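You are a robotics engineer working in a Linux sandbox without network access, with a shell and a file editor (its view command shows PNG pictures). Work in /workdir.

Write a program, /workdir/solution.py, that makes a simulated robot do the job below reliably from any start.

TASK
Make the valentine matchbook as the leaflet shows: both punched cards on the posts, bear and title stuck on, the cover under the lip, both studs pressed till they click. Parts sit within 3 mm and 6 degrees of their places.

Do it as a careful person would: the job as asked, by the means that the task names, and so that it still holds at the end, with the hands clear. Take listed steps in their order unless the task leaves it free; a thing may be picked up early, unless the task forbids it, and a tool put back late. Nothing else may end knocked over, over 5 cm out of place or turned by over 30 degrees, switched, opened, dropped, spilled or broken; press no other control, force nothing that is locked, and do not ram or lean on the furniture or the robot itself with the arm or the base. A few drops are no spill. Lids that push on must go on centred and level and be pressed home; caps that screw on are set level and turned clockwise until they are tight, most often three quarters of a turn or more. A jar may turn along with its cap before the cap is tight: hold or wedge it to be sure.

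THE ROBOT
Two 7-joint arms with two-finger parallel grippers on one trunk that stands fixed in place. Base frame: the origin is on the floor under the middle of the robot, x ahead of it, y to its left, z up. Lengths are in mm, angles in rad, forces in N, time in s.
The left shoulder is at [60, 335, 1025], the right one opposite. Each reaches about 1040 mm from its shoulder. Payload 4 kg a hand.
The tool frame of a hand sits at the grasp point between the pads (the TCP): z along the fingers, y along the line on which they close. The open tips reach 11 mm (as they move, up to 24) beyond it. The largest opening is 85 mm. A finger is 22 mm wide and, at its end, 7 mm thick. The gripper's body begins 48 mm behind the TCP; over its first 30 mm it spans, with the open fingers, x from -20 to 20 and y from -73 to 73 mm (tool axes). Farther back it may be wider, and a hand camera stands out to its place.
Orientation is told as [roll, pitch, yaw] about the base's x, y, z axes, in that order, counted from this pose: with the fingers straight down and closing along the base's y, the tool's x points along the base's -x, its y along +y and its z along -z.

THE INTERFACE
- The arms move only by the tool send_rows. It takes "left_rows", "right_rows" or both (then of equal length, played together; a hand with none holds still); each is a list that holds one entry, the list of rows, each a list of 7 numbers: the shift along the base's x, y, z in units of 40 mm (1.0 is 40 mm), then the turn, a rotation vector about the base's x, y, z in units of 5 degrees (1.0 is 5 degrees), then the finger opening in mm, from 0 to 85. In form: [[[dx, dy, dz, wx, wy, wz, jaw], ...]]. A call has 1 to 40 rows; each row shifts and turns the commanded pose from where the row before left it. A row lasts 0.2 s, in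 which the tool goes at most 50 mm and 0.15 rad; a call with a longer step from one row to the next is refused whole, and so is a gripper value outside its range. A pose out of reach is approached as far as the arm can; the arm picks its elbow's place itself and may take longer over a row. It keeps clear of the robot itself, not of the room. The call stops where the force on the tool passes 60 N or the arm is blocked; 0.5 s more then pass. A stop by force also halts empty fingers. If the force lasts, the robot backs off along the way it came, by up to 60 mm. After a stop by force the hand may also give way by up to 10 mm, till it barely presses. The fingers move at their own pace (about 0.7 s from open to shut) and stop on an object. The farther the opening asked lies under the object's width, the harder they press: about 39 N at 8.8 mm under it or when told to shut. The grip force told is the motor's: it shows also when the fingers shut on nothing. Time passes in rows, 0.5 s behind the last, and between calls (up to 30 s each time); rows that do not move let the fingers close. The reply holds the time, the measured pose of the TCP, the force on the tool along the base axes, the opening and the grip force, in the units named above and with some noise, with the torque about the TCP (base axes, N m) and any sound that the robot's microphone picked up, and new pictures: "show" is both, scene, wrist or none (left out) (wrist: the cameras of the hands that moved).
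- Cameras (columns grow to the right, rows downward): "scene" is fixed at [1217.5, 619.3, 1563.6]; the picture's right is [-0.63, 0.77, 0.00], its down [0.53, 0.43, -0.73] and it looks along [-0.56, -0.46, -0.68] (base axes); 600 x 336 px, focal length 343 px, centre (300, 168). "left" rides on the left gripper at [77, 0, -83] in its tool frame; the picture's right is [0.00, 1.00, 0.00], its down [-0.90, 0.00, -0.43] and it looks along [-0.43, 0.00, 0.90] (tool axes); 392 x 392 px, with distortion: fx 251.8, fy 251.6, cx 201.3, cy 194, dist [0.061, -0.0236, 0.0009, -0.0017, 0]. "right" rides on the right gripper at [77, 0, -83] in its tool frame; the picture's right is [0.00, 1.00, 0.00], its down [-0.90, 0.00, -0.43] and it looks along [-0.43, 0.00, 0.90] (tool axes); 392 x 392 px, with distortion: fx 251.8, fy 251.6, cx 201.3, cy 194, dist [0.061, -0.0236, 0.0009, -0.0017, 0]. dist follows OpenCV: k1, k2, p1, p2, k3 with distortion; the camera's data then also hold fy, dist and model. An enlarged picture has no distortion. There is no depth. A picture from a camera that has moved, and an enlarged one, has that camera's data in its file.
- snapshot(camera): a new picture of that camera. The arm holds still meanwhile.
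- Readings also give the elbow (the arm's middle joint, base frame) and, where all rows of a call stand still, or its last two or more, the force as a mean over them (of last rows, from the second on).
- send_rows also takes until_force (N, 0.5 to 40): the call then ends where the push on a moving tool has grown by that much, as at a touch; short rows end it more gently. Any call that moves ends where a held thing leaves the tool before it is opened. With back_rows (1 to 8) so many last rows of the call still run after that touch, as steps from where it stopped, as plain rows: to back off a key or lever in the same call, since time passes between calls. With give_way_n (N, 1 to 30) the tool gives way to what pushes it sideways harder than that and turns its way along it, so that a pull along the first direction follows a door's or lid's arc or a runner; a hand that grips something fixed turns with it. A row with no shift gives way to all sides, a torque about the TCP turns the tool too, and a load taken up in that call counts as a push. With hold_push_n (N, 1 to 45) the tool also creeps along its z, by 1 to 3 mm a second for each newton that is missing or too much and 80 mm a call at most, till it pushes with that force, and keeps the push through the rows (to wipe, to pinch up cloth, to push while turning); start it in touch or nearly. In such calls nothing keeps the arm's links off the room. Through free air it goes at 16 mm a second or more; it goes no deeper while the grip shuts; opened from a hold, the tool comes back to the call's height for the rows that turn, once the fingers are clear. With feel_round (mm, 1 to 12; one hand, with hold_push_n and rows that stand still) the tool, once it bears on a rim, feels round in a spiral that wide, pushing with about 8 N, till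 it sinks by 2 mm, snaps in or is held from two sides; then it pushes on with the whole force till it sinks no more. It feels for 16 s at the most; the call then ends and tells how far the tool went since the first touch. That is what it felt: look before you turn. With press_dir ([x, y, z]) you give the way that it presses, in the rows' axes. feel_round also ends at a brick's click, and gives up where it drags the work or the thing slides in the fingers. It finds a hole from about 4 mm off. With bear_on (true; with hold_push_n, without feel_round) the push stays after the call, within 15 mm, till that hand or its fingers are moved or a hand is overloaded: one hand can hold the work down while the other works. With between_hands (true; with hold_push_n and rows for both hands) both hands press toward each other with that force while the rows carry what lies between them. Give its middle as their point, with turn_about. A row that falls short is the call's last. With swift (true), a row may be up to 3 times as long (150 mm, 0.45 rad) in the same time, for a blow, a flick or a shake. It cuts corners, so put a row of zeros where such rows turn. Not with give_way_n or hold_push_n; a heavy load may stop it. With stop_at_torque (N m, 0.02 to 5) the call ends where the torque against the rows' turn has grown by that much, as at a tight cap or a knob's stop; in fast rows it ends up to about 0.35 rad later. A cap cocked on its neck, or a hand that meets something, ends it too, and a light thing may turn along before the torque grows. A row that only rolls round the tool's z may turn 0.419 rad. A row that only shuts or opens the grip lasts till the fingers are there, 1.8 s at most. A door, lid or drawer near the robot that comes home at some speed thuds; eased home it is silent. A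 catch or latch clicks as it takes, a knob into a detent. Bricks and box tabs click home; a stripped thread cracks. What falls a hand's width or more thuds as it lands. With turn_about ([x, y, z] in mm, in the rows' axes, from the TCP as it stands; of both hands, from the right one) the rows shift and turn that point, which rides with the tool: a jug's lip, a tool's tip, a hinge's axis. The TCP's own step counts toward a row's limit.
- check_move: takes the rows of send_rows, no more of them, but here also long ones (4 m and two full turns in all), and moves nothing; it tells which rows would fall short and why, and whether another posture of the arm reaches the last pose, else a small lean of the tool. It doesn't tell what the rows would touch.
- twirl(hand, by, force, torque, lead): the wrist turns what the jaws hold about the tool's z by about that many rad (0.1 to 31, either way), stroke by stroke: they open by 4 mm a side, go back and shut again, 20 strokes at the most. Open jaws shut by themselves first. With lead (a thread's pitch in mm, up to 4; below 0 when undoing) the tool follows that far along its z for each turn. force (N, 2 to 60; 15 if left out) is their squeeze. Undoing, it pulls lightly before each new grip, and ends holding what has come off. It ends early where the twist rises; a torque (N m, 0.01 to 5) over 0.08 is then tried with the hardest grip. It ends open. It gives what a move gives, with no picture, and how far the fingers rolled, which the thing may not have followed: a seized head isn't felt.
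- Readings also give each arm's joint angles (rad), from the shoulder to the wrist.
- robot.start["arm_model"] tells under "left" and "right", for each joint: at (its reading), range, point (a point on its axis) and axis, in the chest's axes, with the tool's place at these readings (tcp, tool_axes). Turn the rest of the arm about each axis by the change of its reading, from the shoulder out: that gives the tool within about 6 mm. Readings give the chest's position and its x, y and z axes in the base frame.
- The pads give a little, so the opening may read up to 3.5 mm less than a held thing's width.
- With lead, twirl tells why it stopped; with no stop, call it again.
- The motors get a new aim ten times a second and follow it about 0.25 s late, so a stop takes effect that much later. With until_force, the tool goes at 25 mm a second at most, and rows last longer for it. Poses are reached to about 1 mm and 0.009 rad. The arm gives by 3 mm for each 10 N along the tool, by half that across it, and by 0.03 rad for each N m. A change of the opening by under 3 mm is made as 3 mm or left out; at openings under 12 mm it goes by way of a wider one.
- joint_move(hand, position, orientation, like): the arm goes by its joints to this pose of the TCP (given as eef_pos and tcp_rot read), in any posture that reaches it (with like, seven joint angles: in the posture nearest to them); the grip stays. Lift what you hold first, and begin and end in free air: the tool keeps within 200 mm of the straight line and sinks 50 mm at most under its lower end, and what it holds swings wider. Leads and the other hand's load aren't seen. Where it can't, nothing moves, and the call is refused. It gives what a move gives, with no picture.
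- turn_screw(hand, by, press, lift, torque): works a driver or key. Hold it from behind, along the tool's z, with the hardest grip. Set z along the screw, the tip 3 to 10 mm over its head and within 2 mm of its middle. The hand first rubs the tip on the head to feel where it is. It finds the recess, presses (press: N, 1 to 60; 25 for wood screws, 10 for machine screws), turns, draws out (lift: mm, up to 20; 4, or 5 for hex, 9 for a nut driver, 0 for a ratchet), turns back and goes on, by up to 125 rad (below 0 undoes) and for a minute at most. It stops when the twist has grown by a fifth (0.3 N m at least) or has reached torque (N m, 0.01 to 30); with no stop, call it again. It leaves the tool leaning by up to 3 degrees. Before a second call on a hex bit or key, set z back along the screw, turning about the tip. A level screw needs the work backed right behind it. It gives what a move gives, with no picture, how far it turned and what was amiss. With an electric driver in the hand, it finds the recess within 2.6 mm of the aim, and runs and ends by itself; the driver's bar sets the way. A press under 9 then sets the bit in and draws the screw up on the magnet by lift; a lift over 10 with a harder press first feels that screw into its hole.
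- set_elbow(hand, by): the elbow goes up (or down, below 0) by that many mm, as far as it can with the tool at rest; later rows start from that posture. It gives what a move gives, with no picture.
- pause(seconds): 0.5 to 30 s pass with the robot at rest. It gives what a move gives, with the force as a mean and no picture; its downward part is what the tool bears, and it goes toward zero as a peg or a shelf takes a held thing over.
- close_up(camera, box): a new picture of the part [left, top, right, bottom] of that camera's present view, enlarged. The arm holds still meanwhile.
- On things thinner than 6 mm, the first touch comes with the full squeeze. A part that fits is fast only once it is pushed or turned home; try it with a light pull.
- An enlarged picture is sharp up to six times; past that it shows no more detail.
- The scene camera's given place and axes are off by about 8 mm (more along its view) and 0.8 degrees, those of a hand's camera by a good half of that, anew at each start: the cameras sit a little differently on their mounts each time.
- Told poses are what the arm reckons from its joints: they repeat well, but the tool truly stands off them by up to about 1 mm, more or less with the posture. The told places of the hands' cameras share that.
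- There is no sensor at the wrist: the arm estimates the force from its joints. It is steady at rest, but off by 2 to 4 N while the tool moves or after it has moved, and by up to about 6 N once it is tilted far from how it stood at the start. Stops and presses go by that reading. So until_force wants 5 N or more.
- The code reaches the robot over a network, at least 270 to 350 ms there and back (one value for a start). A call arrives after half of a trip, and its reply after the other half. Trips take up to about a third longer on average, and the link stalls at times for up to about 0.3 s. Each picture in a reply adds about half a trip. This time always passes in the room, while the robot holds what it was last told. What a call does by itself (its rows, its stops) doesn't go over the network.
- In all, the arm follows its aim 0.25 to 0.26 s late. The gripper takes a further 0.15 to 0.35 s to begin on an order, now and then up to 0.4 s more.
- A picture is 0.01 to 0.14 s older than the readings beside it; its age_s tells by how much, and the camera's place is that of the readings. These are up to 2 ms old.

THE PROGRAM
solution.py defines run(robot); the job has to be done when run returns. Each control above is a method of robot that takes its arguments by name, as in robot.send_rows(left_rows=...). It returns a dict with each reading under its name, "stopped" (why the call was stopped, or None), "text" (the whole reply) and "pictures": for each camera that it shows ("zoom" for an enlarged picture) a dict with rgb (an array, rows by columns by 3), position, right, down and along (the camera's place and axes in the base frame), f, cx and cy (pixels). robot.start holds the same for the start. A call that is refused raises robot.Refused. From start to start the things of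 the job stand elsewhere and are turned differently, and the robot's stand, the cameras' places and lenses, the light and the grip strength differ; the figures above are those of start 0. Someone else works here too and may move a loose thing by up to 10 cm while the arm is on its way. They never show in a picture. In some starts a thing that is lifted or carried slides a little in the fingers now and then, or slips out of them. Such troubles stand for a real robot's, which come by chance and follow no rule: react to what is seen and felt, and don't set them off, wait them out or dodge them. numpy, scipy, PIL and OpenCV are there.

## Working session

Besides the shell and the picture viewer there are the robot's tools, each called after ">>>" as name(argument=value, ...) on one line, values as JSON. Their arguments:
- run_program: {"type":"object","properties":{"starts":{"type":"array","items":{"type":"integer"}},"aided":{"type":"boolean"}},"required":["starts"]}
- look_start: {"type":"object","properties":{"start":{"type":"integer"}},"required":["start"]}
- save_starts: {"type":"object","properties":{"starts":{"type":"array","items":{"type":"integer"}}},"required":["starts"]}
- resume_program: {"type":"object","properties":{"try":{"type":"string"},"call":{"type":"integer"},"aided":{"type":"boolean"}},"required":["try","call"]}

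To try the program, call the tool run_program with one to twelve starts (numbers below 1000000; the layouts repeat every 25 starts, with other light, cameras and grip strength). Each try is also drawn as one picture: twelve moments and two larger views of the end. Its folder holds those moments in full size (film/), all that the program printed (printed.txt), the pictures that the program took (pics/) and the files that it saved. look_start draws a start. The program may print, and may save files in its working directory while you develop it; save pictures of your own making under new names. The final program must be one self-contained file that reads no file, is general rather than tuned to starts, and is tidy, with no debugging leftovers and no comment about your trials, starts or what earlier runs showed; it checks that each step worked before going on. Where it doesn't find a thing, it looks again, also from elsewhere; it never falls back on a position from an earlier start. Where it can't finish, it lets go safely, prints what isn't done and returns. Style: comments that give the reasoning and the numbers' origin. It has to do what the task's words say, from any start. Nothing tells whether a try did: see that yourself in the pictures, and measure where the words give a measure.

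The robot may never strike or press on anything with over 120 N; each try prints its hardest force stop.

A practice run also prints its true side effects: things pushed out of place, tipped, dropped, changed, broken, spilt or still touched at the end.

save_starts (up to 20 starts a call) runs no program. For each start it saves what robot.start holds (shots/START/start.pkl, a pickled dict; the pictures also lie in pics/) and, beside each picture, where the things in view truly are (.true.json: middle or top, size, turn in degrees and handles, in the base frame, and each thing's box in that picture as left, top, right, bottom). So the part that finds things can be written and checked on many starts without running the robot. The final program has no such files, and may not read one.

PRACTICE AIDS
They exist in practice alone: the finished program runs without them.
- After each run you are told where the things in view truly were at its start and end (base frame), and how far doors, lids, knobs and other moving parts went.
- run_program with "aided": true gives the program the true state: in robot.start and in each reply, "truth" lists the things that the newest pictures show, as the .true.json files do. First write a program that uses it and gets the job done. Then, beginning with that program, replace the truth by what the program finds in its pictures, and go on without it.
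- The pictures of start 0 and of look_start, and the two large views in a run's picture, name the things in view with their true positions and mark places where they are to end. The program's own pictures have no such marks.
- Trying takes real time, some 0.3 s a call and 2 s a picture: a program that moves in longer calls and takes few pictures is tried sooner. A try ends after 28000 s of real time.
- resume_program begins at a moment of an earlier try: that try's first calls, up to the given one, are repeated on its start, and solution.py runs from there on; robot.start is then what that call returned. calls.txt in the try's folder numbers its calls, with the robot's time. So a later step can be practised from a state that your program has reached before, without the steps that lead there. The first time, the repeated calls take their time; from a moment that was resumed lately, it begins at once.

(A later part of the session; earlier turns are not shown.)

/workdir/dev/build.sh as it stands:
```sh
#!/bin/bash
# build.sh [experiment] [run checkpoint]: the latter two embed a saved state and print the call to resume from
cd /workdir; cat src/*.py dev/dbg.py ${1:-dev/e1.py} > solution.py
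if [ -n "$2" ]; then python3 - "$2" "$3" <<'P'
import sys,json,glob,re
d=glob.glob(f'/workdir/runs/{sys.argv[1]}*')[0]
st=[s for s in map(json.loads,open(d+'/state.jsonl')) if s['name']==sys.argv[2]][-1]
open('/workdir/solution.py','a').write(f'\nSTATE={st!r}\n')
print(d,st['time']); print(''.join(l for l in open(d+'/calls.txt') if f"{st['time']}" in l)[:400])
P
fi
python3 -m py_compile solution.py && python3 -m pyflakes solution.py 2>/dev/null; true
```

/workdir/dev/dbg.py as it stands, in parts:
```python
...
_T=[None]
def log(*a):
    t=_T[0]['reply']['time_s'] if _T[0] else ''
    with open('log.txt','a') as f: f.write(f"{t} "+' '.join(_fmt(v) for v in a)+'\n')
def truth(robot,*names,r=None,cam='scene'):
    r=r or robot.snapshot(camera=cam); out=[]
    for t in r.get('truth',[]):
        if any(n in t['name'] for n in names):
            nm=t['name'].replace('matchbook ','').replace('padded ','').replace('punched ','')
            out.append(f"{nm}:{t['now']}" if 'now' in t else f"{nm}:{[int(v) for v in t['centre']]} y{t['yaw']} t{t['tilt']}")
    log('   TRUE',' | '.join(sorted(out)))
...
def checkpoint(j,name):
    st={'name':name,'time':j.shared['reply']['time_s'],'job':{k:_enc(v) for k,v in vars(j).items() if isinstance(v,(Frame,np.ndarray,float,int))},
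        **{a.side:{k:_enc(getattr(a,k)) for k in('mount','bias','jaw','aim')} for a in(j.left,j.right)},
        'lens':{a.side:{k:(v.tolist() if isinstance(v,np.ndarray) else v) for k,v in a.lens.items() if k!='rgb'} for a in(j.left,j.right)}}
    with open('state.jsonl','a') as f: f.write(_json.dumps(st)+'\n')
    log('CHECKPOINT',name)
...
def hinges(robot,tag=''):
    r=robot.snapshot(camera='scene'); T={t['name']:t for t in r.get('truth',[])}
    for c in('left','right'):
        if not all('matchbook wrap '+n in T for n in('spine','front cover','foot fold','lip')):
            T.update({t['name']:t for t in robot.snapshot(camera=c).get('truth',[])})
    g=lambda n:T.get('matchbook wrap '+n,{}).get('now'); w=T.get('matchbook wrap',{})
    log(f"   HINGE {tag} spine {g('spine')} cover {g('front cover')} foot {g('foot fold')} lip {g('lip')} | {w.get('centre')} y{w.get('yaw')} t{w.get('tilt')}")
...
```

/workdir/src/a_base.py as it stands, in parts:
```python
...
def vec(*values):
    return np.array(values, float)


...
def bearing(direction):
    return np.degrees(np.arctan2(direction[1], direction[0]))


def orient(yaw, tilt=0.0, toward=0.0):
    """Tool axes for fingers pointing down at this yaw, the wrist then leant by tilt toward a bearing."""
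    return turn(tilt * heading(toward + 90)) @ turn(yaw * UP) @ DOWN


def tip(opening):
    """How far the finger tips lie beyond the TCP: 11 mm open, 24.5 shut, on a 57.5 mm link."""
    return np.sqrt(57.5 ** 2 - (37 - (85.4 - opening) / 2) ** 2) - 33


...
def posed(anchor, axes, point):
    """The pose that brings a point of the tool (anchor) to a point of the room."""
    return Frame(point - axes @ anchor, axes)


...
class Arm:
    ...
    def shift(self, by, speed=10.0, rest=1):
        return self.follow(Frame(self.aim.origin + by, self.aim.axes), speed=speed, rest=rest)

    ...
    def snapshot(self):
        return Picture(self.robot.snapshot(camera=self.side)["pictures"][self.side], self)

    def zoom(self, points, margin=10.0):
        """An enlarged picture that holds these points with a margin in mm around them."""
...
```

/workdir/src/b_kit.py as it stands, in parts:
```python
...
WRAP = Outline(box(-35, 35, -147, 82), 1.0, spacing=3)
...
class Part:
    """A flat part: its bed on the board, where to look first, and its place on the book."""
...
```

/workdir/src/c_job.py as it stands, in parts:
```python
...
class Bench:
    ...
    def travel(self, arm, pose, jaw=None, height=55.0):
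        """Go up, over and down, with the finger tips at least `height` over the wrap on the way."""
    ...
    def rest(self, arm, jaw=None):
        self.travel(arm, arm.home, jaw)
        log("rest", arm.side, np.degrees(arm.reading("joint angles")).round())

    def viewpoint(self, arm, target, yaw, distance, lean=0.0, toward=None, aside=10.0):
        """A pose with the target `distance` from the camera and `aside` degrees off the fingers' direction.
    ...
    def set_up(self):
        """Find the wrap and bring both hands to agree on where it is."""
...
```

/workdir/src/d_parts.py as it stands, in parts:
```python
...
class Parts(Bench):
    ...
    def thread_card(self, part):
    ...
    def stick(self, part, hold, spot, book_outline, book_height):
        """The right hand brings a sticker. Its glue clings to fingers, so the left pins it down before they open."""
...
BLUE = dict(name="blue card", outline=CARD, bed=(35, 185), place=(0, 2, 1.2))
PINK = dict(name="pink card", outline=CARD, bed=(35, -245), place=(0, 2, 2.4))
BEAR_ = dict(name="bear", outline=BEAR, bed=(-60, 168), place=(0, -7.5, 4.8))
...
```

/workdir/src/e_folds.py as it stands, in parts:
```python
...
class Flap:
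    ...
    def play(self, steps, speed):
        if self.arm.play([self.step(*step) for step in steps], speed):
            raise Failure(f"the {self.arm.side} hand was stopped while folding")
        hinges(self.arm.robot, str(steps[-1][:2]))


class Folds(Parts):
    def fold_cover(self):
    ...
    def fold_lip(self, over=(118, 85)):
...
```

```bash
cd /workdir; cat src/d_parts.py src/e_folds.py; cat dev/dbg.py dev/e1.py
```

```text
PITCH = 4.5     # a card is threaded holes first: at this slope they reach the bottom with the finger tips


class Parts(Bench):
    """Taking the flat parts from their beds and putting them on the book."""

    def find_book(self, picture, outline=WRAP, height=0.0):
        """Measure the wrap anew: it lies loose and creeps when it is touched."""
        frame, agree = fit(picture, picture.red(), raised(self.book, height), outline, 3, vec(5, 5, 0.2, 0.05, 0.05, 3))
        log("book", raised(frame, -height).seen_from(self.board), agree.sum())
        if agree.sum() < 25:
            raise Failure("the wrap is no longer where it was")
        self.book = Frame(vec(*frame.origin[:2], self.book.origin[2]), frame.level().axes)

    def choose_grip(self, part, grips, depth, place):
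        """The first of these grips (arm, point, axes) that is free both at the part and at its place."""
        for arm, point, axes in grips:
            poses = [pinch(f(point), f.axes @ axes, part.width, depth) for f in (part.frame, place)]
            if all(self.free(arm, raised(pose, up), part.width + 12) for pose in poses for up in (0, 25)):
                return arm, point, axes
        raise Failure(f"no hand can carry the {part.name} from where it lies")

    def locate(self, arm, part):
        picture = arm.zoom(part.frame(part.outline.corners), margin=12)
        frame, score = search(picture, picture.red(), part.frame, (10, 10), part.outline, range(-8, 9, 4), step=1, rim=4)
        frame, agree = fit(picture, picture.red(), frame, part.outline, 3, vec(9, 9, 0.3, 0.1, 0.1, 9))
        log("locate", part.name, frame.seen_from(self.board), score, agree.mean())
        if score < 0.5 or agree.mean() < 0.45:
            return False
        part.frame = frame.level()
        part.face = flatten(picture, picture.rgb[..., 1], part.frame, *np.round(part.half), 0.5)
        return True

    def take(self, part, grips, depth, place):
        """Pinch a part by its edges and lift it. Gives the arm and the part's frame in the tool's."""
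        part.frame = self.board.moved(vec(*part.bed, part.outline.thickness + 1))
        arm, point, axes = self.choose_grip(part, grips, depth, place)

        def pose():
            return pinch(part.frame(point), part.frame.axes @ axes, part.width, depth)

        self.travel(arm, raised(pose(), 25), jaw=part.width + 12)
        if not self.locate(arm, part):
            raise Failure(f"the {part.name} is not on its bed")
        arm.lower(pose(), 8, 3, 0)
        arm.grip(part.width - 3)
        log("gripped", arm.side, point, arm.reading("grip_width"), arm.reading("grasp_force"), arm.tool.origin - pose().origin)
        held = part.frame.seen_from(arm.tool)
        arm.shift(25 * UP, speed=8)
        return arm, held

    # ------------------------------------------------------------ cards

    def card_grips(self):
        """With the camera over the holes; upright if the reach allows, else leant toward the shoulder."""
        for lean, y in itertools.product((0, 10, 20, 30, 40), (-10, -20, -33)):
            yield self.right, vec(0, y, 0), orient(-90, lean, -90)
            yield self.left, vec(0, y, 0), orient(-90, lean, 90)

    @staticmethod
    def see_card(picture, guess, freedom):
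        image = picture.likeness(plane_grid(guess.moved((0, 22, 0)), 20, 12, 2))
        frame, agree = fit(picture, image, guess, CARD, 2, freedom)
        log("card", frame.seen_from(guess), rotvec(frame.seen_from(guess).axes), agree.mean())
        return frame

    def thread_card(self, part):
        def place(height, back=0.0):
            """The card with its holes' upper rims at this height over the posts' feet."""
            return self.book.moved((0, 43 - back, height), (-PITCH, 0, 0)).moved((0, -41, 0))

        def look():
            return arm.zoom(self.book([(x, y, 4) for x in (-35, 35) for y in (15, 82)]), margin=5)

        arm, held = self.take(part, self.card_grips(), 3.8, place(POST_TOP))
        for _ in range(6):
            # High up the card hides the wrap, and its edges show against the dark mat.
            self.travel(arm, carrying(held, place(45)))
            card = held.carried_by(arm.tool)
            held = self.see_card(arm.zoom(card(CARD.corners)), card, vec(1, 3, 1, 2, 1, 1)).seen_from(arm.tool)
            # Just short of the posts, one picture holds both them and the holes.
            arm.lower(carrying(held, place(POST_TOP + 3, back=14)), 6, 0)
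            picture = look()
            self.find_book(picture)
            held = self.see_card(picture, held.carried_by(arm.tool), vec(2, 3, 0.05, 0.05, 0.5, 1)).seen_from(arm.tool)
            arm.lower(carrying(held, place(POST_TOP + 2)), 5, 3, 1.5, 0)
            log("above", self.book.local(held.carried_by(arm.tool)(0, 41, 0)))
            arm.shift(-4.5 * UP, speed=1)
            card = self.see_card(look(), held.carried_by(arm.tool), vec(2, 0.1, 0.05, 5, 0.5, 1))
            log("holes", self.book.local(card(0, 41, 0)))
            if self.book.local(card(0, 41, 0))[2] < POST_TOP - 0.7:
                break
            arm.shift(10 * UP, speed=3)
        else:
            raise Failure(f"the {part.name} does not go onto the posts")
        arm.grip(part.width + 7)
        arm.shift(25 * UP, speed=8)
        picture = arm.zoom(self.book([(x, y, 0) for x in (-35, 35) for y in (-46, 82)]), margin=5)
        self.find_book(picture)
        self.see_card(picture, self.book.moved(part.place), vec(2, 3, 1, 5, 1, 2))
        return arm

    # ------------------------------------------------------------ stickers

    @staticmethod
    def see_print(picture, part, guess):
        """Find a sticker near a guess by its own print, whatever lies behind it. Gives frame and correlation."""
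        half, best = np.round(part.half), (guess, -1.0)
        shape = paint(part.outline.corners, half.max(), 0.5, 0)
        cut = (2 * (half.max() - half)).astype(int)
        mask = shape[cut[0]:len(shape) - cut[0], cut[1]:len(shape) - cut[1]].astype(np.float32)
        for yaw in np.arange(-12, 12.1, 0.75):
            around = guess.moved((0, 0, 0), yaw * UP)
            flat = flatten(picture, picture.rgb[..., 1], around, *half + 8, 0.5)
            score = cv2.matchTemplate(flat, part.face, cv2.TM_CCOEFF_NORMED, mask=mask)
            i, j = np.unravel_index(np.nan_to_num(score).argmax(), score.shape)
            if score[i, j] > best[1]:
                best = (around.moved((i / 2 - 8, j / 2 - 8, 0)), float(score[i, j]))
        log("print", best[0].seen_from(guess), best[1])
        return best

    def stick(self, part, hold, spot, book_outline, book_height):
        """The right hand brings a sticker. Its glue clings to fingers, so the left pins it down before they open."""
        def place():
            return self.book.moved(part.place)

        def look():
            picture = arm.zoom(self.book([(x, y, 8) for x in (-35, 35) for y in (-53, 82 - 4 * book_height)]), margin=5)
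            self.find_book(picture, book_outline, book_height)
            return picture

        gap = 1.6                           # the finger tips reach 1.2 mm under the sticker
        grips = [(self.right, vec(0, hold, 0), orient(-90, 45, -90))]
        arm, held = self.take(part, grips, part.outline.thickness + 1.2, place())
        self.travel(arm, carrying(held, raised(place(), 12)))
        self.travel(self.left, posed(CORNER, self.book.axes @ PRESSER, place()(-20, spot + 40, 30)), jaw=0)
        held = self.see_print(look(), part, held.carried_by(arm.tool))[0].seen_from(arm.tool)
        arm.lower(carrying(held, place()), 8, 4, gap)
        log("lowered", place().local(held.carried_by(arm.tool).origin), arm.reading("ft_force"))
        self.left.lower(posed(CORNER, self.book.axes @ PRESSER, place()(0, spot, gap)), 12, 2)
        self.left.press(5)
        log("pinned", place().local(self.left.tool(CORNER)), self.left.reading("ft_force"), arm.reading("ft_force"))
        arm.grip(part.width + 10)
        arm.shift(self.book.axes @ vec(0, -15, 25), speed=5)
        self.left.press(6)
        log("pressed", place().local(self.left.tool(CORNER)), self.left.reading("ft_force"))
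        self.left.shift(20 * UP, speed=3)
        self.left.shift(self.book.axes @ vec(-20, 40, 10))
        self.see_print(look(), part, place())


BLUE = dict(name="blue card", outline=CARD, bed=(35, 185), place=(0, 2, 1.2))
PINK = dict(name="pink card", outline=CARD, bed=(35, -245), place=(0, 2, 2.4))
BEAR_ = dict(name="bear", outline=BEAR, bed=(-60, 168), place=(0, -7.5, 4.8))
TITLE_ = dict(name="title", outline=TITLE, bed=(-60, -265), place=(0, -35, 9))


LIP_END = Outline(box(-35, 35, 50, 82), 1.0)


class Flap:
    """A narrow strip and a panel that hinge on one end of the back, and the hand that folds them.

    Pushing on the panel bends the inner crease alone, and card springs back. So each crease is first
    overbent by itself: the inner one by pushing, the outer one by pinching the panel and swinging it.
    """

    def __init__(self, book, arm, side, strip, x, edge):
        self.book, self.arm, self.side, self.strip, self.x, self.edge = book, arm, side, strip, x, edge

    def step(self, inner, outer, along, roll, pitch, opening, off=0.5, outside=0.0):
        """Pose and opening that put the outer finger's tip `along` the panel, `off` its outer face.

        inner and outer are the creases' angles; the wrist leans outward by roll, toward the robot by pitch.
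        """
        a, c = np.radians(inner), np.radians(inner + outer)
        out = 52 + self.strip * np.cos(a) + along * np.cos(c) + off * np.sin(c)
        up = -0.5 + self.strip * np.sin(a) + along * np.sin(c) - off * np.cos(c)
        axes = self.book.axes @ turn(vec(-self.side * roll, 0, 0)) @ orient(180, pitch, 180)
        anchor = vec(self.edge, -self.side * (opening / 2 + outside), tip(opening))
        return posed(anchor, axes, self.book(self.x, self.side * out, up)), opening

    def play(self, steps, speed):
        if self.arm.play([self.step(*step) for step in steps], speed):
            raise Failure(f"the {self.arm.side} hand was stopped while folding")
        hinges(self.arm.robot, str(steps[-1][:2]))


class Folds(Parts):
    def fold_cover(self):
        left, right = self.left, self.right
        cover = Flap(self.book, right, -1, 7, 0, 0)
        hold = posed(CORNER, self.book.axes @ PRESSER, self.book(0, 46, 2.4))
        self.travel(left, raised(hold, 15), jaw=0, height=25)
        left.lower(hold, 8, 2)
        if not left.press(6, depth=16):
            raise Failure("the left hand does not get a hold on the book")
        start = cover.step(0, 0, 93, 45, 0, 30, 3.7)[0]
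        self.travel(right, raised(start, 30), jaw=30)
        self.find_book(right.zoom(self.book(WRAP.corners)))
        cover.book = self.book
        right.lower(cover.step(0, 0, 93, 45, 0, 30, 3.7)[0], 6, 0)
        cover.play([(0, 0, 85, 45, 0, 30, 4)], 3)
        cover.play([(3, 3, 84.5, 45, 0, 30, 4), (8, 7, 83, 45, 0, 30, 3), (17, 13, 78, 45, 0, 30, 2)]
                   + [(inner, 10, 75, 45, 0, 30) for inner in (35, 50, 65, 80, 95, 108, 118)], 8)
        cover.play([(105, 7, 75, 40, 5, 30), (95, 7, 75, 30, 10, 30), (85, 5, 75, 15, 20, 30), (77, 3, 75, 10, 30, 30)], 8)
        cover.play([(77, 3, 75, 10, 30, opening) for opening in (20, 10, 0, 0, 0)], 3)
        cover.play([(inner, 80 - inner, 75, 10, 30, 0) for inner in (60, 40, 20, 0)], 2)
        cover.play([(0, outer, 75, 90 - outer, 30, 0) for outer in (88, 94)], 8)
        cover.play([(inner, 94 - inner, 75, -4, 30, 0) for inner in (20, 35, 50)], 2)
        cover.play([(50, 44, 75, -4, 30, opening) for opening in (10, 20, 30)], 3)
        cover.play([(56, 56, 72, 5, 20, 30), (62, 62, 68, 25, 10, 30), (70, 70, 65, 45, 0, 30)], 8)
        cover.play([(72, 72, 65, 45, 0, opening) for opening in (20, 10, 0)], 3)
        cover.play([(78, 78, 65, 45, 0, 0, 3)], 8)
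        left.shift(8 * UP, speed=3, rest=0)
        left.shift(self.book.axes @ vec(-20, 30, 30), speed=10)
        cover.play([(85, 85, 65, 45, 0, 0, 4), (90, 90, 62, 45, 0, 0, 7)], 5)
        if not right.press(10, depth=24):
            raise Failure("the right hand does not get the cover down")
        log("cover held", self.book.local(right.tool(0, 7, tip(0))), right.reading("ft_force"))
        hinges(right.robot, "cover down")

    def fold_lip(self, over=(118, 85)):
        left = self.left
        lip = Flap(self.book, left, 1, 8, -22, -11)
        self.travel(left, raised(lip.step(0, 0, 32, 40, 30, 30, 4)[0], 25), jaw=30, height=35)
        self.find_book(left.zoom(self.book(LIP_END.corners), margin=15), LIP_END)
        lip.book = self.book
        left.lower(lip.step(0, 0, 28, 40, 30, 30, 4)[0], 8, 3, 0)
        lip.play([(0, 0, 18.5, 40, 30, 30, 4.3)], 3)
        lip.play([(3, 3, 18, 40, 30, 30, 3.5), (10, 8, 17, 40, 30, 30, 2.5), (22, 12, 15, 40, 30, 30, 1.5)]
                 + [(inner, 8, 13, 40, 30, 30) for inner in (42, 57, 72, 87, 102, over[0])], 3)
        lip.play([(95, 7, 13, 30, 30, 30), (85, 5, 12, 20, 30, 30), (77, 3, 11, 10, 30, 30)], 3)
        lip.play([(77, 3, 11, 10, 30, opening) for opening in (20, 10, 0, 0, 0)], 3)
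        lip.play([(inner, 80 - inner, 11, 10, 30, 0) for inner in (60, 40, 20, 0)] + [(0, over[1], 11, 90 - over[1], 30, 0)], 2)
        lip.play([(inner, over[1] - inner, 11, 90 - over[1], 30, 0) for inner in (20, 35, 50)], 2)
        lip.play([(50, over[1] - 50, 11, 90 - over[1], 30, opening) for opening in (10, 20, 30)], 3)
        lip.play([(56, 56, 12, 10, 30, 30), (62, 62, 13, 25, 30, 30), (70, 70, 13, 40, 30, 30)], 3)
        lip.play([(70, 70, 13, 40, 30, opening) for opening in (20, 10, 0, 0, 0)], 3)
        lip.play([(78, 78, 10, 40, 30, 0, 0.5, 7)], 3)
        lip.play([(85, 85, 9, 40, 30, 0, 0.5, 7)], 1)
        if not left.press(4, depth=14):
            raise Failure("the left hand does not get the lip down")
        log("lip held", self.book.local(left.tool(-11, -7, tip(0))), left.reading("ft_force"))
        hinges(left.robot, "lip down")


def _fmt(v):
    if isinstance(v, Frame): return f"<{np.round(v.origin,2).tolist()} y{v.yaw:.2f} t{np.degrees(np.arccos(min(1,abs(v.axes[2,2])))):.1f}>"
    if isinstance(v, np.ndarray): return str(np.round(v,2).tolist())
    if isinstance(v, (float,np.floating)): return f"{v:.2f}"
    return str(v)
_T=[None]
def log(*a):
    t=_T[0]['reply']['time_s'] if _T[0] else ''
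    with open('log.txt','a') as f: f.write(f"{t} "+' '.join(_fmt(v) for v in a)+'\n')
def truth(robot,*names,r=None,cam='scene'):
    r=r or robot.snapshot(camera=cam); out=[]
    for t in r.get('truth',[]):
        if any(n in t['name'] for n in names):
            nm=t['name'].replace('matchbook ','').replace('padded ','').replace('punched ','')
            out.append(f"{nm}:{t['now']}" if 'now' in t else f"{nm}:{[int(v) for v in t['centre']]} y{t['yaw']} t{t['tilt']}")
    log('   TRUE',' | '.join(sorted(out)))
import json as _json
def _enc(v):
    if isinstance(v,Frame): return {'F':[v.origin.tolist(),v.axes.tolist()]}
    if isinstance(v,np.ndarray): return {'A':v.tolist()}
    return v
def _dec(v):
    if isinstance(v,dict) and 'F' in v: return Frame(v['F'][0],np.array(v['F'][1]))
    if isinstance(v,dict) and 'A' in v: return np.array(v['A'])
    return v
def checkpoint(j,name):
    st={'name':name,'time':j.shared['reply']['time_s'],'job':{k:_enc(v) for k,v in vars(j).items() if isinstance(v,(Frame,np.ndarray,float,int))},
        **{a.side:{k:_enc(getattr(a,k)) for k in('mount','bias','jaw','aim')} for a in(j.left,j.right)},
        'lens':{a.side:{k:(v.tolist() if isinstance(v,np.ndarray) else v) for k,v in a.lens.items() if k!='rgb'} for a in(j.left,j.right)}}
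    with open('state.jsonl','a') as f: f.write(_json.dumps(st)+'\n')
    log('CHECKPOINT',name)
def restore(robot,cls,st):
    if not robot.start.get('pictures'): robot.start['pictures']={}
    for s in('left','right'): robot.start['pictures'][s]=dict(st['lens'][s],rgb=np.zeros((392,392,3),np.uint8))
    j=cls(robot); _T[0]=j.shared
    for k,v in st['job'].items(): setattr(j,k,_dec(v))
    for a in(j.left,j.right):
        for k,v in st[a.side].items(): setattr(a,k,_dec(v))
    return j
def hinges(robot,tag=''):
    r=robot.snapshot(camera='scene'); T={t['name']:t for t in r.get('truth',[])}
    for c in('left','right'):
        if not all('matchbook wrap '+n in T for n in('spine','front cover','foot fold','lip')):
            T.update({t['name']:t for t in robot.snapshot(camera=c).get('truth',[])})
    g=lambda n:T.get('matchbook wrap '+n,{}).get('now'); w=T.get('matchbook wrap',{})
    log(f"   HINGE {tag} spine {g('spine')} cover {g('front cover')} foot {g('foot fold')} lip {g('lip')} | {w.get('centre')} y{w.get('yaw')} t{w.get('tilt')}")
def log_reply(arm,reply):
    extra=[l for l in reply['text'].split('\n') if l and not l.startswith(('time_s','left_','right_','chest','left joints allow','right joints allow'))]
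    q=np.degrees(arm.reading('joint angles')); lim=np.array([175,126,175,145,175,117,175])
    if (np.abs(q)>lim-8).any() or q[3]<12: extra.append('NEAR LIMIT')
    if extra: log('   REPLY',arm.side,' / '.join(extra)[:330],'q',np.degrees(arm.reading('joint angles')).round(),'tool',arm.tool.origin)
def run(robot):
    j=Folds(robot); _T[0]=j.shared
    j.set_up(); checkpoint(j,'setup')
    arm=j.thread_card(Part(**BLUE))
    if arm is j.left: j.rest(arm)
    arm=j.thread_card(Part(**PINK))
    checkpoint(j,'pink')
    j.stick(Part(**BEAR_),-8,17,WRAP,0); truth(robot,'punched','bear',cam='right')
    checkpoint(j,'bear')
    j.fold_cover(); checkpoint(j,'cover')
    j.right.snapshot(); j.left.snapshot()
    j.fold_lip(); checkpoint(j,'lip')
    j.right.shift(vec(0,-10,25),speed=5); hinges(robot,'let go')
    j.travel(j.right,posed(vec(0,0,tip(14)),orient(-90,36,-90),j.book(18,30,35)),jaw=14,height=30)
    j.right.zoom(j.book(18,43,8),15); j.right.zoom(j.book(0,0,8),60); j.left.zoom(j.book(18,43,8),15)
```

```bash
cd /workdir; ls runs | tail -12; for s in 19 1 6; do d=$(ls -d runs/*_start$s | tail -1); echo $d; grep -E "HINGE|REPLY|held" $d/log.txt | cut -c1-170; done; ls $d/pics | tail -8; cat dev/last.sh dev/mont.py dev/hh.py dev/off.py
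```

```text
027_start0
027_start14
027_start16
028_start14
028_start16
029_start16
029_start19
029_start2
030_start19
031_start1
031_start19
031_start6
runs/031_start19
258.9    HINGE (0, 0) spine 0.3 cover -0.1 foot 0.2 lip -0.0 | [691.0, 70.0, 768.0] y180.0 t0
266.1    HINGE (118, 10) spine 118.5 cover 8.8 foot 0.2 lip -0.0 | [691.0, 70.0, 768.0] y-180.0 t0
270.0    HINGE (77, 3) spine 77.1 cover 2.4 foot 0.2 lip -0.0 | [691.0, 70.0, 768.0] y-180.0 t0
273.4    HINGE (77, 3) spine 76.8 cover 2.7 foot 0.3 lip -0.0 | [691.0, 69.0, 769.0] y-180.0 t0
276.8    HINGE (0, 80) spine 15.4 cover 63.7 foot 0.3 lip -0.0 | [691.0, 69.0, 768.0] y-180.0 t0
279.5    HINGE (0, 94) spine 10.6 cover 82.7 foot 0.3 lip -0.0 | [691.0, 69.0, 768.0] y-180.0 t0
282.1    HINGE (50, 44) spine 44.4 cover 49.7 foot 0.3 lip -0.0 | [691.0, 69.0, 768.0] y-180.0 t0
285.1    HINGE (50, 44) spine 49.5 cover 44.9 foot 0.3 lip -0.0 | [691.0, 69.0, 768.0] y-180.0 t0
288.9    HINGE (70, 70) spine 76.9 cover 63.5 foot 0.3 lip -0.0 | [691.0, 69.0, 768.0] y-180.0 t0
292.1    HINGE (72, 72) spine 79.8 cover 64.6 foot 0.3 lip -0.0 | [691.0, 69.0, 768.0] y-180.0 t0
294.4    HINGE (78, 78) spine 86.2 cover 68.6 foot 0.3 lip -0.0 | [691.0, 69.0, 768.0] y-180.0 t0
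300.9    HINGE (90, 90) spine 98.4 cover 79.0 foot 0.3 lip -0.0 | [691.0, 69.0, 768.0] y-180.0 t0
312.7 cover held [0.15, 5.25, 4.12] [-3.1, -5.2, 10.4]
312.7    HINGE cover down spine 103.5 cover 77.5 foot 0.3 lip -0.0 | [691.0, 69.0, 768.0] y-180.0 t0
325.3    HINGE (0, 0) spine 105.9 cover 75.1 foot 0.3 lip -0.0 | [691.0, 69.0, 768.0] y-180.0 t0
331.2    HINGE (118, 8) spine 106.3 cover 74.7 foot 111.6 lip 9.3 | [691.0, 69.0, 768.0] y-180.0 t0
334.2    HINGE (77, 3) spine 106.5 cover 74.5 foot 76.2 lip 2.1 | [691.0, 69.0, 768.0] y-180.0 t0
337.6    HINGE (77, 3) spine 106.7 cover 74.3 foot 72.5 lip 7.2 | [691.0, 69.0, 768.0] y-180.0 t0
341.4    HINGE (0, 85) spine 106.8 cover 74.1 foot -0.5 lip 84.1 | [691.0, 69.0, 768.0] y-180.0 t0
344.5    HINGE (50, 35) spine 107.0 cover 74.0 foot 39.8 lip 45.2 | [691.0, 69.0, 768.0] y-180.0 t0
347.5    HINGE (50, 35) spine 107.1 cover 73.8 foot 39.8 lip 47.1 | [691.0, 69.0, 768.0] y-180.0 t0
351.3    HINGE (70, 70) spine 107.3 cover 73.7 foot 71.0 lip 70.0 | [692.0, 69.0, 768.0] y-180.0 t0
355.0    REPLY left stopped in row 10 (left hand): the held thing left the tool; the commanded pose is now the measured one q [-25.0, 62.0, -47.0, 104.0, -7.0, -8.0, 6.0]
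runs/031_start1
297.9    HINGE (0, 0) spine 0.5 cover 0.3 foot 0.6 lip -0.0 | [639.0, -30.0, 768.0] y-180.0 t0
305.1    HINGE (118, 10) spine 119.7 cover 8.9 foot 0.6 lip -0.0 | [639.0, -30.0, 768.0] y-180.0 t0
308.9    HINGE (77, 3) spine 79.0 cover 2.4 foot 0.6 lip -0.0 | [639.0, -30.0, 768.0] y-180.0 t0
312.4    HINGE (77, 3) spine 83.5 cover -2.8 foot 0.6 lip -0.0 | [640.0, -30.0, 769.0] y-180.0 t0
315.8    HINGE (0, 80) spine 13.0 cover 67.4 foot 0.6 lip -0.0 | [640.0, -30.0, 768.0] y-180.0 t0
318.4    HINGE (0, 94) spine 11.4 cover 83.5 foot 0.6 lip -0.0 | [640.0, -30.0, 768.0] y-180.0 t0
321.0    HINGE (50, 44) spine 54.8 cover 39.9 foot 0.6 lip -0.0 | [640.0, -30.0, 768.0] y-180.0 t0
324.0    HINGE (50, 44) spine 49.8 cover 46.4 foot 0.6 lip -0.0 | [640.0, -30.0, 768.0] y-180.0 t0
327.8    HINGE (70, 70) spine 76.6 cover 65.0 foot 0.6 lip -0.0 | [640.0, -30.0, 768.0] y-180.0 t0
331.1    HINGE (72, 72) spine 79.2 cover 66.0 foot 0.6 lip -0.0 | [640.0, -30.0, 768.0] y-180.0 t0
333.3    HINGE (78, 78) spine 86.1 cover 69.9 foot 0.6 lip -0.0 | [640.0, -30.0, 768.0] y-180.0 t0
339.8    HINGE (90, 90) spine 97.1 cover 79.9 foot 0.6 lip -0.0 | [640.0, -30.0, 768.0] y-180.0 t0
351.5 cover held [0.42, 5.41, 4.17] [-1.7, -2.5, 12.0]
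351.5    HINGE cover down spine 101.9 cover 79.2 foot 0.6 lip -0.0 | [640.0, -30.0, 768.0] y-180.0 t0
364.1    HINGE (0, 0) spine 102.9 cover 78.2 foot 0.6 lip -0.0 | [640.0, -30.0, 768.0] y-180.0 t0
369.9    HINGE (118, 8) spine 103.4 cover 77.7 foot 112.8 lip 7.9 | [640.0, -30.0, 768.0] y-180.0 t0
372.9    HINGE (77, 3) spine 103.7 cover 77.4 foot 74.3 lip 2.0 | [640.0, -30.0, 768.0] y-180.0 t0
376.3    HINGE (77, 3) spine 104.0 cover 77.1 foot 70.1 lip 9.4 | [640.0, -30.0, 768.0] y-180.0 t0
380.1    HINGE (0, 85) spine 104.3 cover 76.8 foot 1.0 lip 82.7 | [640.0, -30.0, 768.0] y-180.0 t0
383.2    HINGE (50, 35) spine 104.5 cover 76.6 foot 38.3 lip 45.8 | [640.0, -30.0, 768.0] y-180.0 t0
386.2    HINGE (50, 35) spine 104.6 cover 76.5 foot 41.0 lip 45.0 | [640.0, -30.0, 768.0] y-180.0 t0
389.6    HINGE (70, 70) spine 104.8 cover 76.3 foot 71.7 lip 61.9 | [640.0, -30.0, 768.0] y-180.0 t0
393.0    HINGE (70, 70) spine 104.9 cover 76.2 foot 11.0 lip 122.0 | [640.0, -30.0, 768.0] y-180.0 t0
395.3    REPLY left stopped in row 3 (left hand): the held thing left the tool; the commanded pose is now the measured one q [-9.0, 58.0, -41.0, 111.0, -4.0, -21.0, -10.0
runs/031_start6
280.3    HINGE (0, 0) spine 0.6 cover 0.5 foot 0.2 lip -0.0 | [691.0, -30.0, 768.0] y-180.0 t0
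287.6    HINGE (118, 10) spine 119.1 cover 8.8 foot 0.2 lip -0.0 | [691.0, -30.0, 768.0] y-180.0 t0
291.4    HINGE (77, 3) spine 78.7 cover 2.4 foot 0.2 lip -0.0 | [691.0, -30.0, 768.0] y-180.0 t0
294.9    HINGE (77, 3) spine 78.9 cover 1.2 foot 0.2 lip -0.0 | [691.0, -30.0, 768.0] y180.0 t0
298.5    HINGE (0, 80) spine 4.5 cover 75.6 foot 0.2 lip -0.0 | [691.0, -30.0, 768.0] y180.0 t0
301.1    HINGE (0, 94) spine 0.1 cover 94.1 foot 0.2 lip -0.0 | [691.0, -30.0, 768.0] y180.0 t0
303.8    HINGE (50, 44) spine 38.2 cover 56.7 foot 0.2 lip -0.0 | [691.0, -30.0, 768.0] y180.0 t0
306.9    HINGE (50, 44) spine 41.3 cover 54.0 foot 0.2 lip -0.0 | [691.0, -30.0, 768.0] y180.0 t0
310.9    HINGE (70, 70) spine 67.2 cover 74.3 foot 0.2 lip -0.0 | [691.0, -30.0, 768.0] y180.0 t0
314.2    HINGE (72, 72) spine 69.4 cover 75.3 foot 0.2 lip -0.0 | [691.0, -30.0, 768.0] y180.0 t0
316.4    HINGE (78, 78) spine 76.0 cover 79.4 foot 0.2 lip -0.0 | [691.0, -30.0, 768.0] y180.0 t0
323.1    HINGE (90, 90) spine 87.4 cover 90.2 foot 0.2 lip -0.0 | [691.0, -30.0, 768.0] y180.0 t0
335.2 cover held [-0.28, 5.37, 3.92] [-5.4, -1.0, 11.7]
335.2    HINGE cover down spine 89.8 cover 91.4 foot 0.2 lip -0.0 | [691.0, -30.0, 768.0] y180.0 t0
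347.9    HINGE (0, 0) spine 90.4 cover 90.8 foot 0.2 lip -0.0 | [691.0, -30.0, 768.0] y180.0 t0
353.8    HINGE (118, 8) spine 90.6 cover 90.6 foot 115.7 lip 6.3 | [691.0, -30.0, 768.0] y180.0 t0
356.9    HINGE (77, 3) spine 90.7 cover 90.5 foot 76.4 lip 1.9 | [691.0, -30.0, 768.0] y180.0 t0
360.4    HINGE (77, 3) spine 90.8 cover 90.4 foot 69.2 lip 10.9 | [691.0, -30.0, 768.0] y180.0 t0
364.4    HINGE (0, 85) spine 90.9 cover 90.3 foot 1.3 lip 82.6 | [691.0, -30.0, 768.0] y180.0 t0
367.4    HINGE (50, 35) spine 91.0 cover 90.2 foot 39.0 lip 45.9 | [691.0, -30.0, 768.0] y180.0 t0
370.5    HINGE (50, 35) spine 91.0 cover 90.2 foot 40.3 lip 45.0 | [691.0, -30.0, 768.0] y180.0 t0
374.5    HINGE (70, 70) spine 91.1 cover 90.1 foot 71.0 lip 67.1 | [691.0, -30.0, 768.0] y180.0 t0
377.9    HINGE (70, 70) spine 91.1 cover 90.1 foot 71.0 lip 70.6 | [692.0, -30.0, 768.0] y180.0 t0
380.2    HINGE (78, 78) spine 91.2 cover 90.1 foot 88.9 lip 63.9 | [692.0, -30.0, 768.0] y180.0 t0
382.7    HINGE (85, 85) spine 91.2 cover 90.0 foot 90.0 lip 76.9 | [692.0, -30.0, 768.0] y180.0 t0
387.2 lip held [-21.69, 43.46, 5.78] [-2.5, 1.7, 2.4]
387.2    HINGE lip down spine 91.2 cover 90.0 foot 86.8 lip 95.2 | [692.0, -30.0, 768.0] y180.0 t0
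390.1    HINGE let go spine 80.8 cover 99.4 foot 86.8 lip 95.0 | [692.0, -30.0, 768.0] y180.0 t0
228_scene.json
228_scene.png
230_zoom.json
230_zoom.png
231_zoom.json
231_zoom.png
232_zoom.json
232_zoom.png
#!/bin/bash
# montage of the newest run's pictures
D=$(ls -d /workdir/runs/* | sort | tail -1); echo $D; cat $D/log.txt 2>/dev/null | cut -c1-260
F=($(ls $D/pics/*.png | grep -v '/000_' | grep -v scene))
python3 /workdir/dev/mont.py /tmp/a.png ${1:-5} ${2:-0.8} ${F[@]:${3:-0}:${4:-20}}
import sys
from PIL import Image, ImageDraw
out=sys.argv[1]; cols=int(sys.argv[2]); sc=float(sys.argv[3]); fs=sys.argv[4:]
ims=[Image.open(f).convert('RGB') for f in fs]
w=int(max(i.width for i in ims)*sc); h=int(max(i.height for i in ims)*sc)
rows=(len(ims)+cols-1)//cols
M=Image.new('RGB',(w*cols,h*rows))
for k,(i,f) in enumerate(zip(ims,fs)):
    i=i.resize((int(i.width*sc),int(i.height*sc)),Image.LANCZOS)
    ImageDraw.Draw(i).text((3,3),f.split('/')[-1],fill=(255,255,0))
    M.paste(i,((k%cols)*w,(k//cols)*h))
M.save(out)
exec(open('/workdir/dev/off.py').read())
from scipy.spatial.distance import cdist
def dense(w):
    e=tip(w); P=[(x,s*(w/2+o),e-b,0) for x in np.linspace(-11,11,9) for s in(-1,1) for b in np.arange(0,40,2.) for o in np.linspace(0,7 if b<12 else 14,5)]
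    B=hand_balls(w); return np.array(P),B[B[:,3]>0]
def gap(A,wa,B,wb):
    out=[]
    for a in dense(wa):
        for b in dense(wb):
            out.append((cdist(A(a[:,:3]),B(b[:,:3]))-a[:,3:]-b[:,3]).min())
    return np.round(out,1)
import glob,json,re,os,types
for _f in sorted(glob.glob('/workdir/src/*.py')): exec(compile(open(_f).read(),_f,'exec'))
exec(open('/workdir/dev/dbg.py').read())
def log(*a): print(*[_fmt(v) for v in a])
def load(f,mount=np.zeros(6),bias=np.zeros(3)):
    f=f.replace('.png','').replace('.json','')
    j=json.load(open(f+'.json')); p={k:(np.array(v,float) if isinstance(v,list) else v) for k,v in j.items()}
    p['rgb']=cv2.imread(f+'.png')[:,:,::-1].copy()
    return Picture(p,types.SimpleNamespace(mount=np.array(mount,float),bias=np.array(bias,float)))
def ortho(p,frame,hx,hy,step):
    g=plane_grid(frame,hx,hy,step)
    return np.nan_to_num(np.stack([p.sample(p.rgb[...,k],g) for k in range(3)],-1)).astype(np.uint8)
def save(f,im): cv2.imwrite(f,np.ascontiguousarray(np.asarray(im)[:,:,::-1]))
def mounts(d):
    return [np.array(eval(re.search(r'mount (\[.*?\])',l).group(1))) for l in open(d+'/log.txt') if ' mount ' in l]
def draw(p,pts,col=(0,255,0),im=None,k=2):
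    im=cv2.resize(p.rgb.astype(np.uint8),None,fx=k,fy=k,interpolation=cv2.INTER_CUBIC) if im is None else im
    for u in p.pixels(np.atleast_2d(pts)): cv2.circle(im,(int((u[0]*k-.5)*16),int((u[1]*k-.5)*16)),16,col,-1,cv2.LINE_AA,4)
    return im
```

```bash
cd /workdir; d=runs/031_start6; python3 dev/mont.py /tmp/a.png 3 1.3 $d/pics/230_zoom.png $d/pics/231_zoom.png $d/pics/232_zoom.png; ls $d; ls $d/film; cat $d/printed.txt | tail -5
```

```text
calls.txt
film
film.png
log.txt
pics
printed.txt
solution.py
state.jsonl
00_0s.png
01_49s.png
02_90s.png
03_136s.png
04_192s.png
05_268s.png
06_302s.png
07_324s.png
08_365s.png
09_375s.png
10_383s.png
11_396s.png
```

View /tmp/a.png

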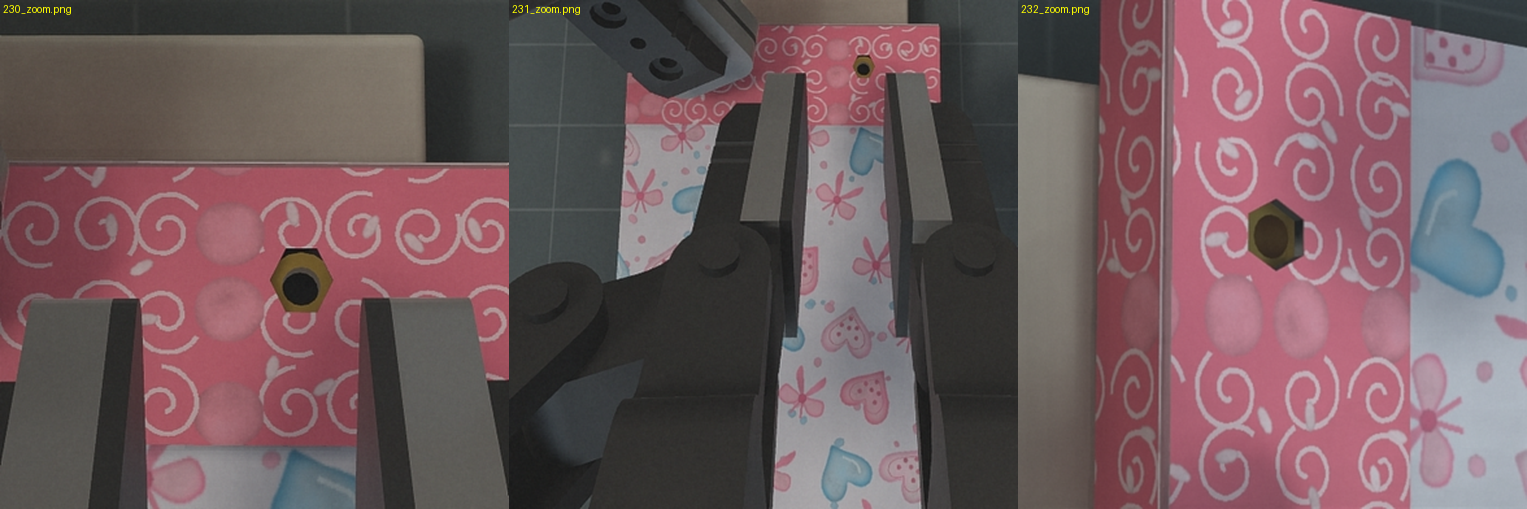

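```bash
cd /workdir; python3 - <<'P'
import re
s=open('src/e_folds.py').read()
s=s.replace("""for inner in (60, 40, 20, 0)], 2)
        cover.play([(0, outer, 75, 90 - outer, 30, 0) for outer in (88, 94)], 8)
        cover.play([(inner, 94 - inner, 75, -4, 30, 0) for inner in (20, 35, 50)], 2)""","""for inner in (60, 40, 20, 0, -22)], 2)
        cover.play([(-22, angle + 22, 75, 90 - angle, 30, 0) for angle in (88, 94)], 8)
        cover.play([(inner, 94 - inner, 75, -4, 30, 0) for inner in (0, 20, 35, 50)], 2)""")
s=s.replace("""(70, 70, 65, 45, 0, 30)], 8)
        cover.play([(72, 72, 65, 45, 0, opening) for opening in (20, 10, 0)], 3)
        cover.play([(78, 78, 65, 45, 0, 0, 3)], 8)""","""(70, 70, 65, 45, 0, 30),
                    (76, 76, 65, 45, 0, 30, 2)], 8)
        cover.play([(76, 76, 65, 45, 0, opening, 2) for opening in (20, 10, 0)], 3)""")
s=s.replace("""        lip.play([(70, 70, 13, 40, 30, opening) for opening in (20, 10, 0, 0, 0)], 3)
        lip.play([(78, 78, 10, 40, 30, 0, 0.5, 7)], 3)
""","""        lip.play([(76, 76, 8, 42, 30, 30, 0.5, 7), (81, 81, 9, 45, 30, 30, 0.5, 7)], 1.5)
        lip.play([(81, 81, 9, 45, 30, opening, 0.5, 7) for opening in (25, 20, 15, 10, 0, 0, 0)], 3)
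""")
open('src/e_folds.py','w').write(s)
P
cat > dev/e1.py <<'P'
def run(robot):
    j=Folds(robot); _T[0]=j.shared
    j.set_up(); checkpoint(j,'setup')
    r=j.right; studs={}
    for y in (-190,-30,130):
        j.travel(r,j.viewpoint(r,j.board(0,y,0),-20,360,10,180,aside=25),jaw=85)
        rep=robot.snapshot(camera='right'); log('survey',y)
        for t in rep['truth']:
            if 'stud' in t['name'] and 'holder' not in t['name']: studs[t['name']]=t
    for t in studs.values():
        log(t); c=vec(*t['centre']); phi=bearing(r.shoulder-c)
        for yaw in (phi,phi+90):
            j.travel(r,j.viewpoint(r,c,yaw,160,30,phi,aside=25),jaw=85); r.zoom(c,22)
    arm=j.thread_card(Part(**BLUE))
    if arm is j.left: j.rest(arm)
    arm=j.thread_card(Part(**PINK))
    checkpoint(j,'pink')
    j.stick(Part(**BEAR_),-8,17,WRAP,0); truth(robot,'punched','bear',cam='right')
    checkpoint(j,'bear')
    j.fold_cover(); checkpoint(j,'cover')
    j.fold_lip(); checkpoint(j,'lip')
    j.right.shift(vec(0,0,15),speed=3); hinges(robot,'let go')
    j.travel(j.right,posed(vec(0,0,tip(14)),orient(-90,36,-90),j.book(18,30,35)),jaw=14,height=30)
    j.right.zoom(j.book(18,43,8),15); j.right.zoom(j.book(0,0,8),60)
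P
dev/build.sh
```

```text
(no output)
```

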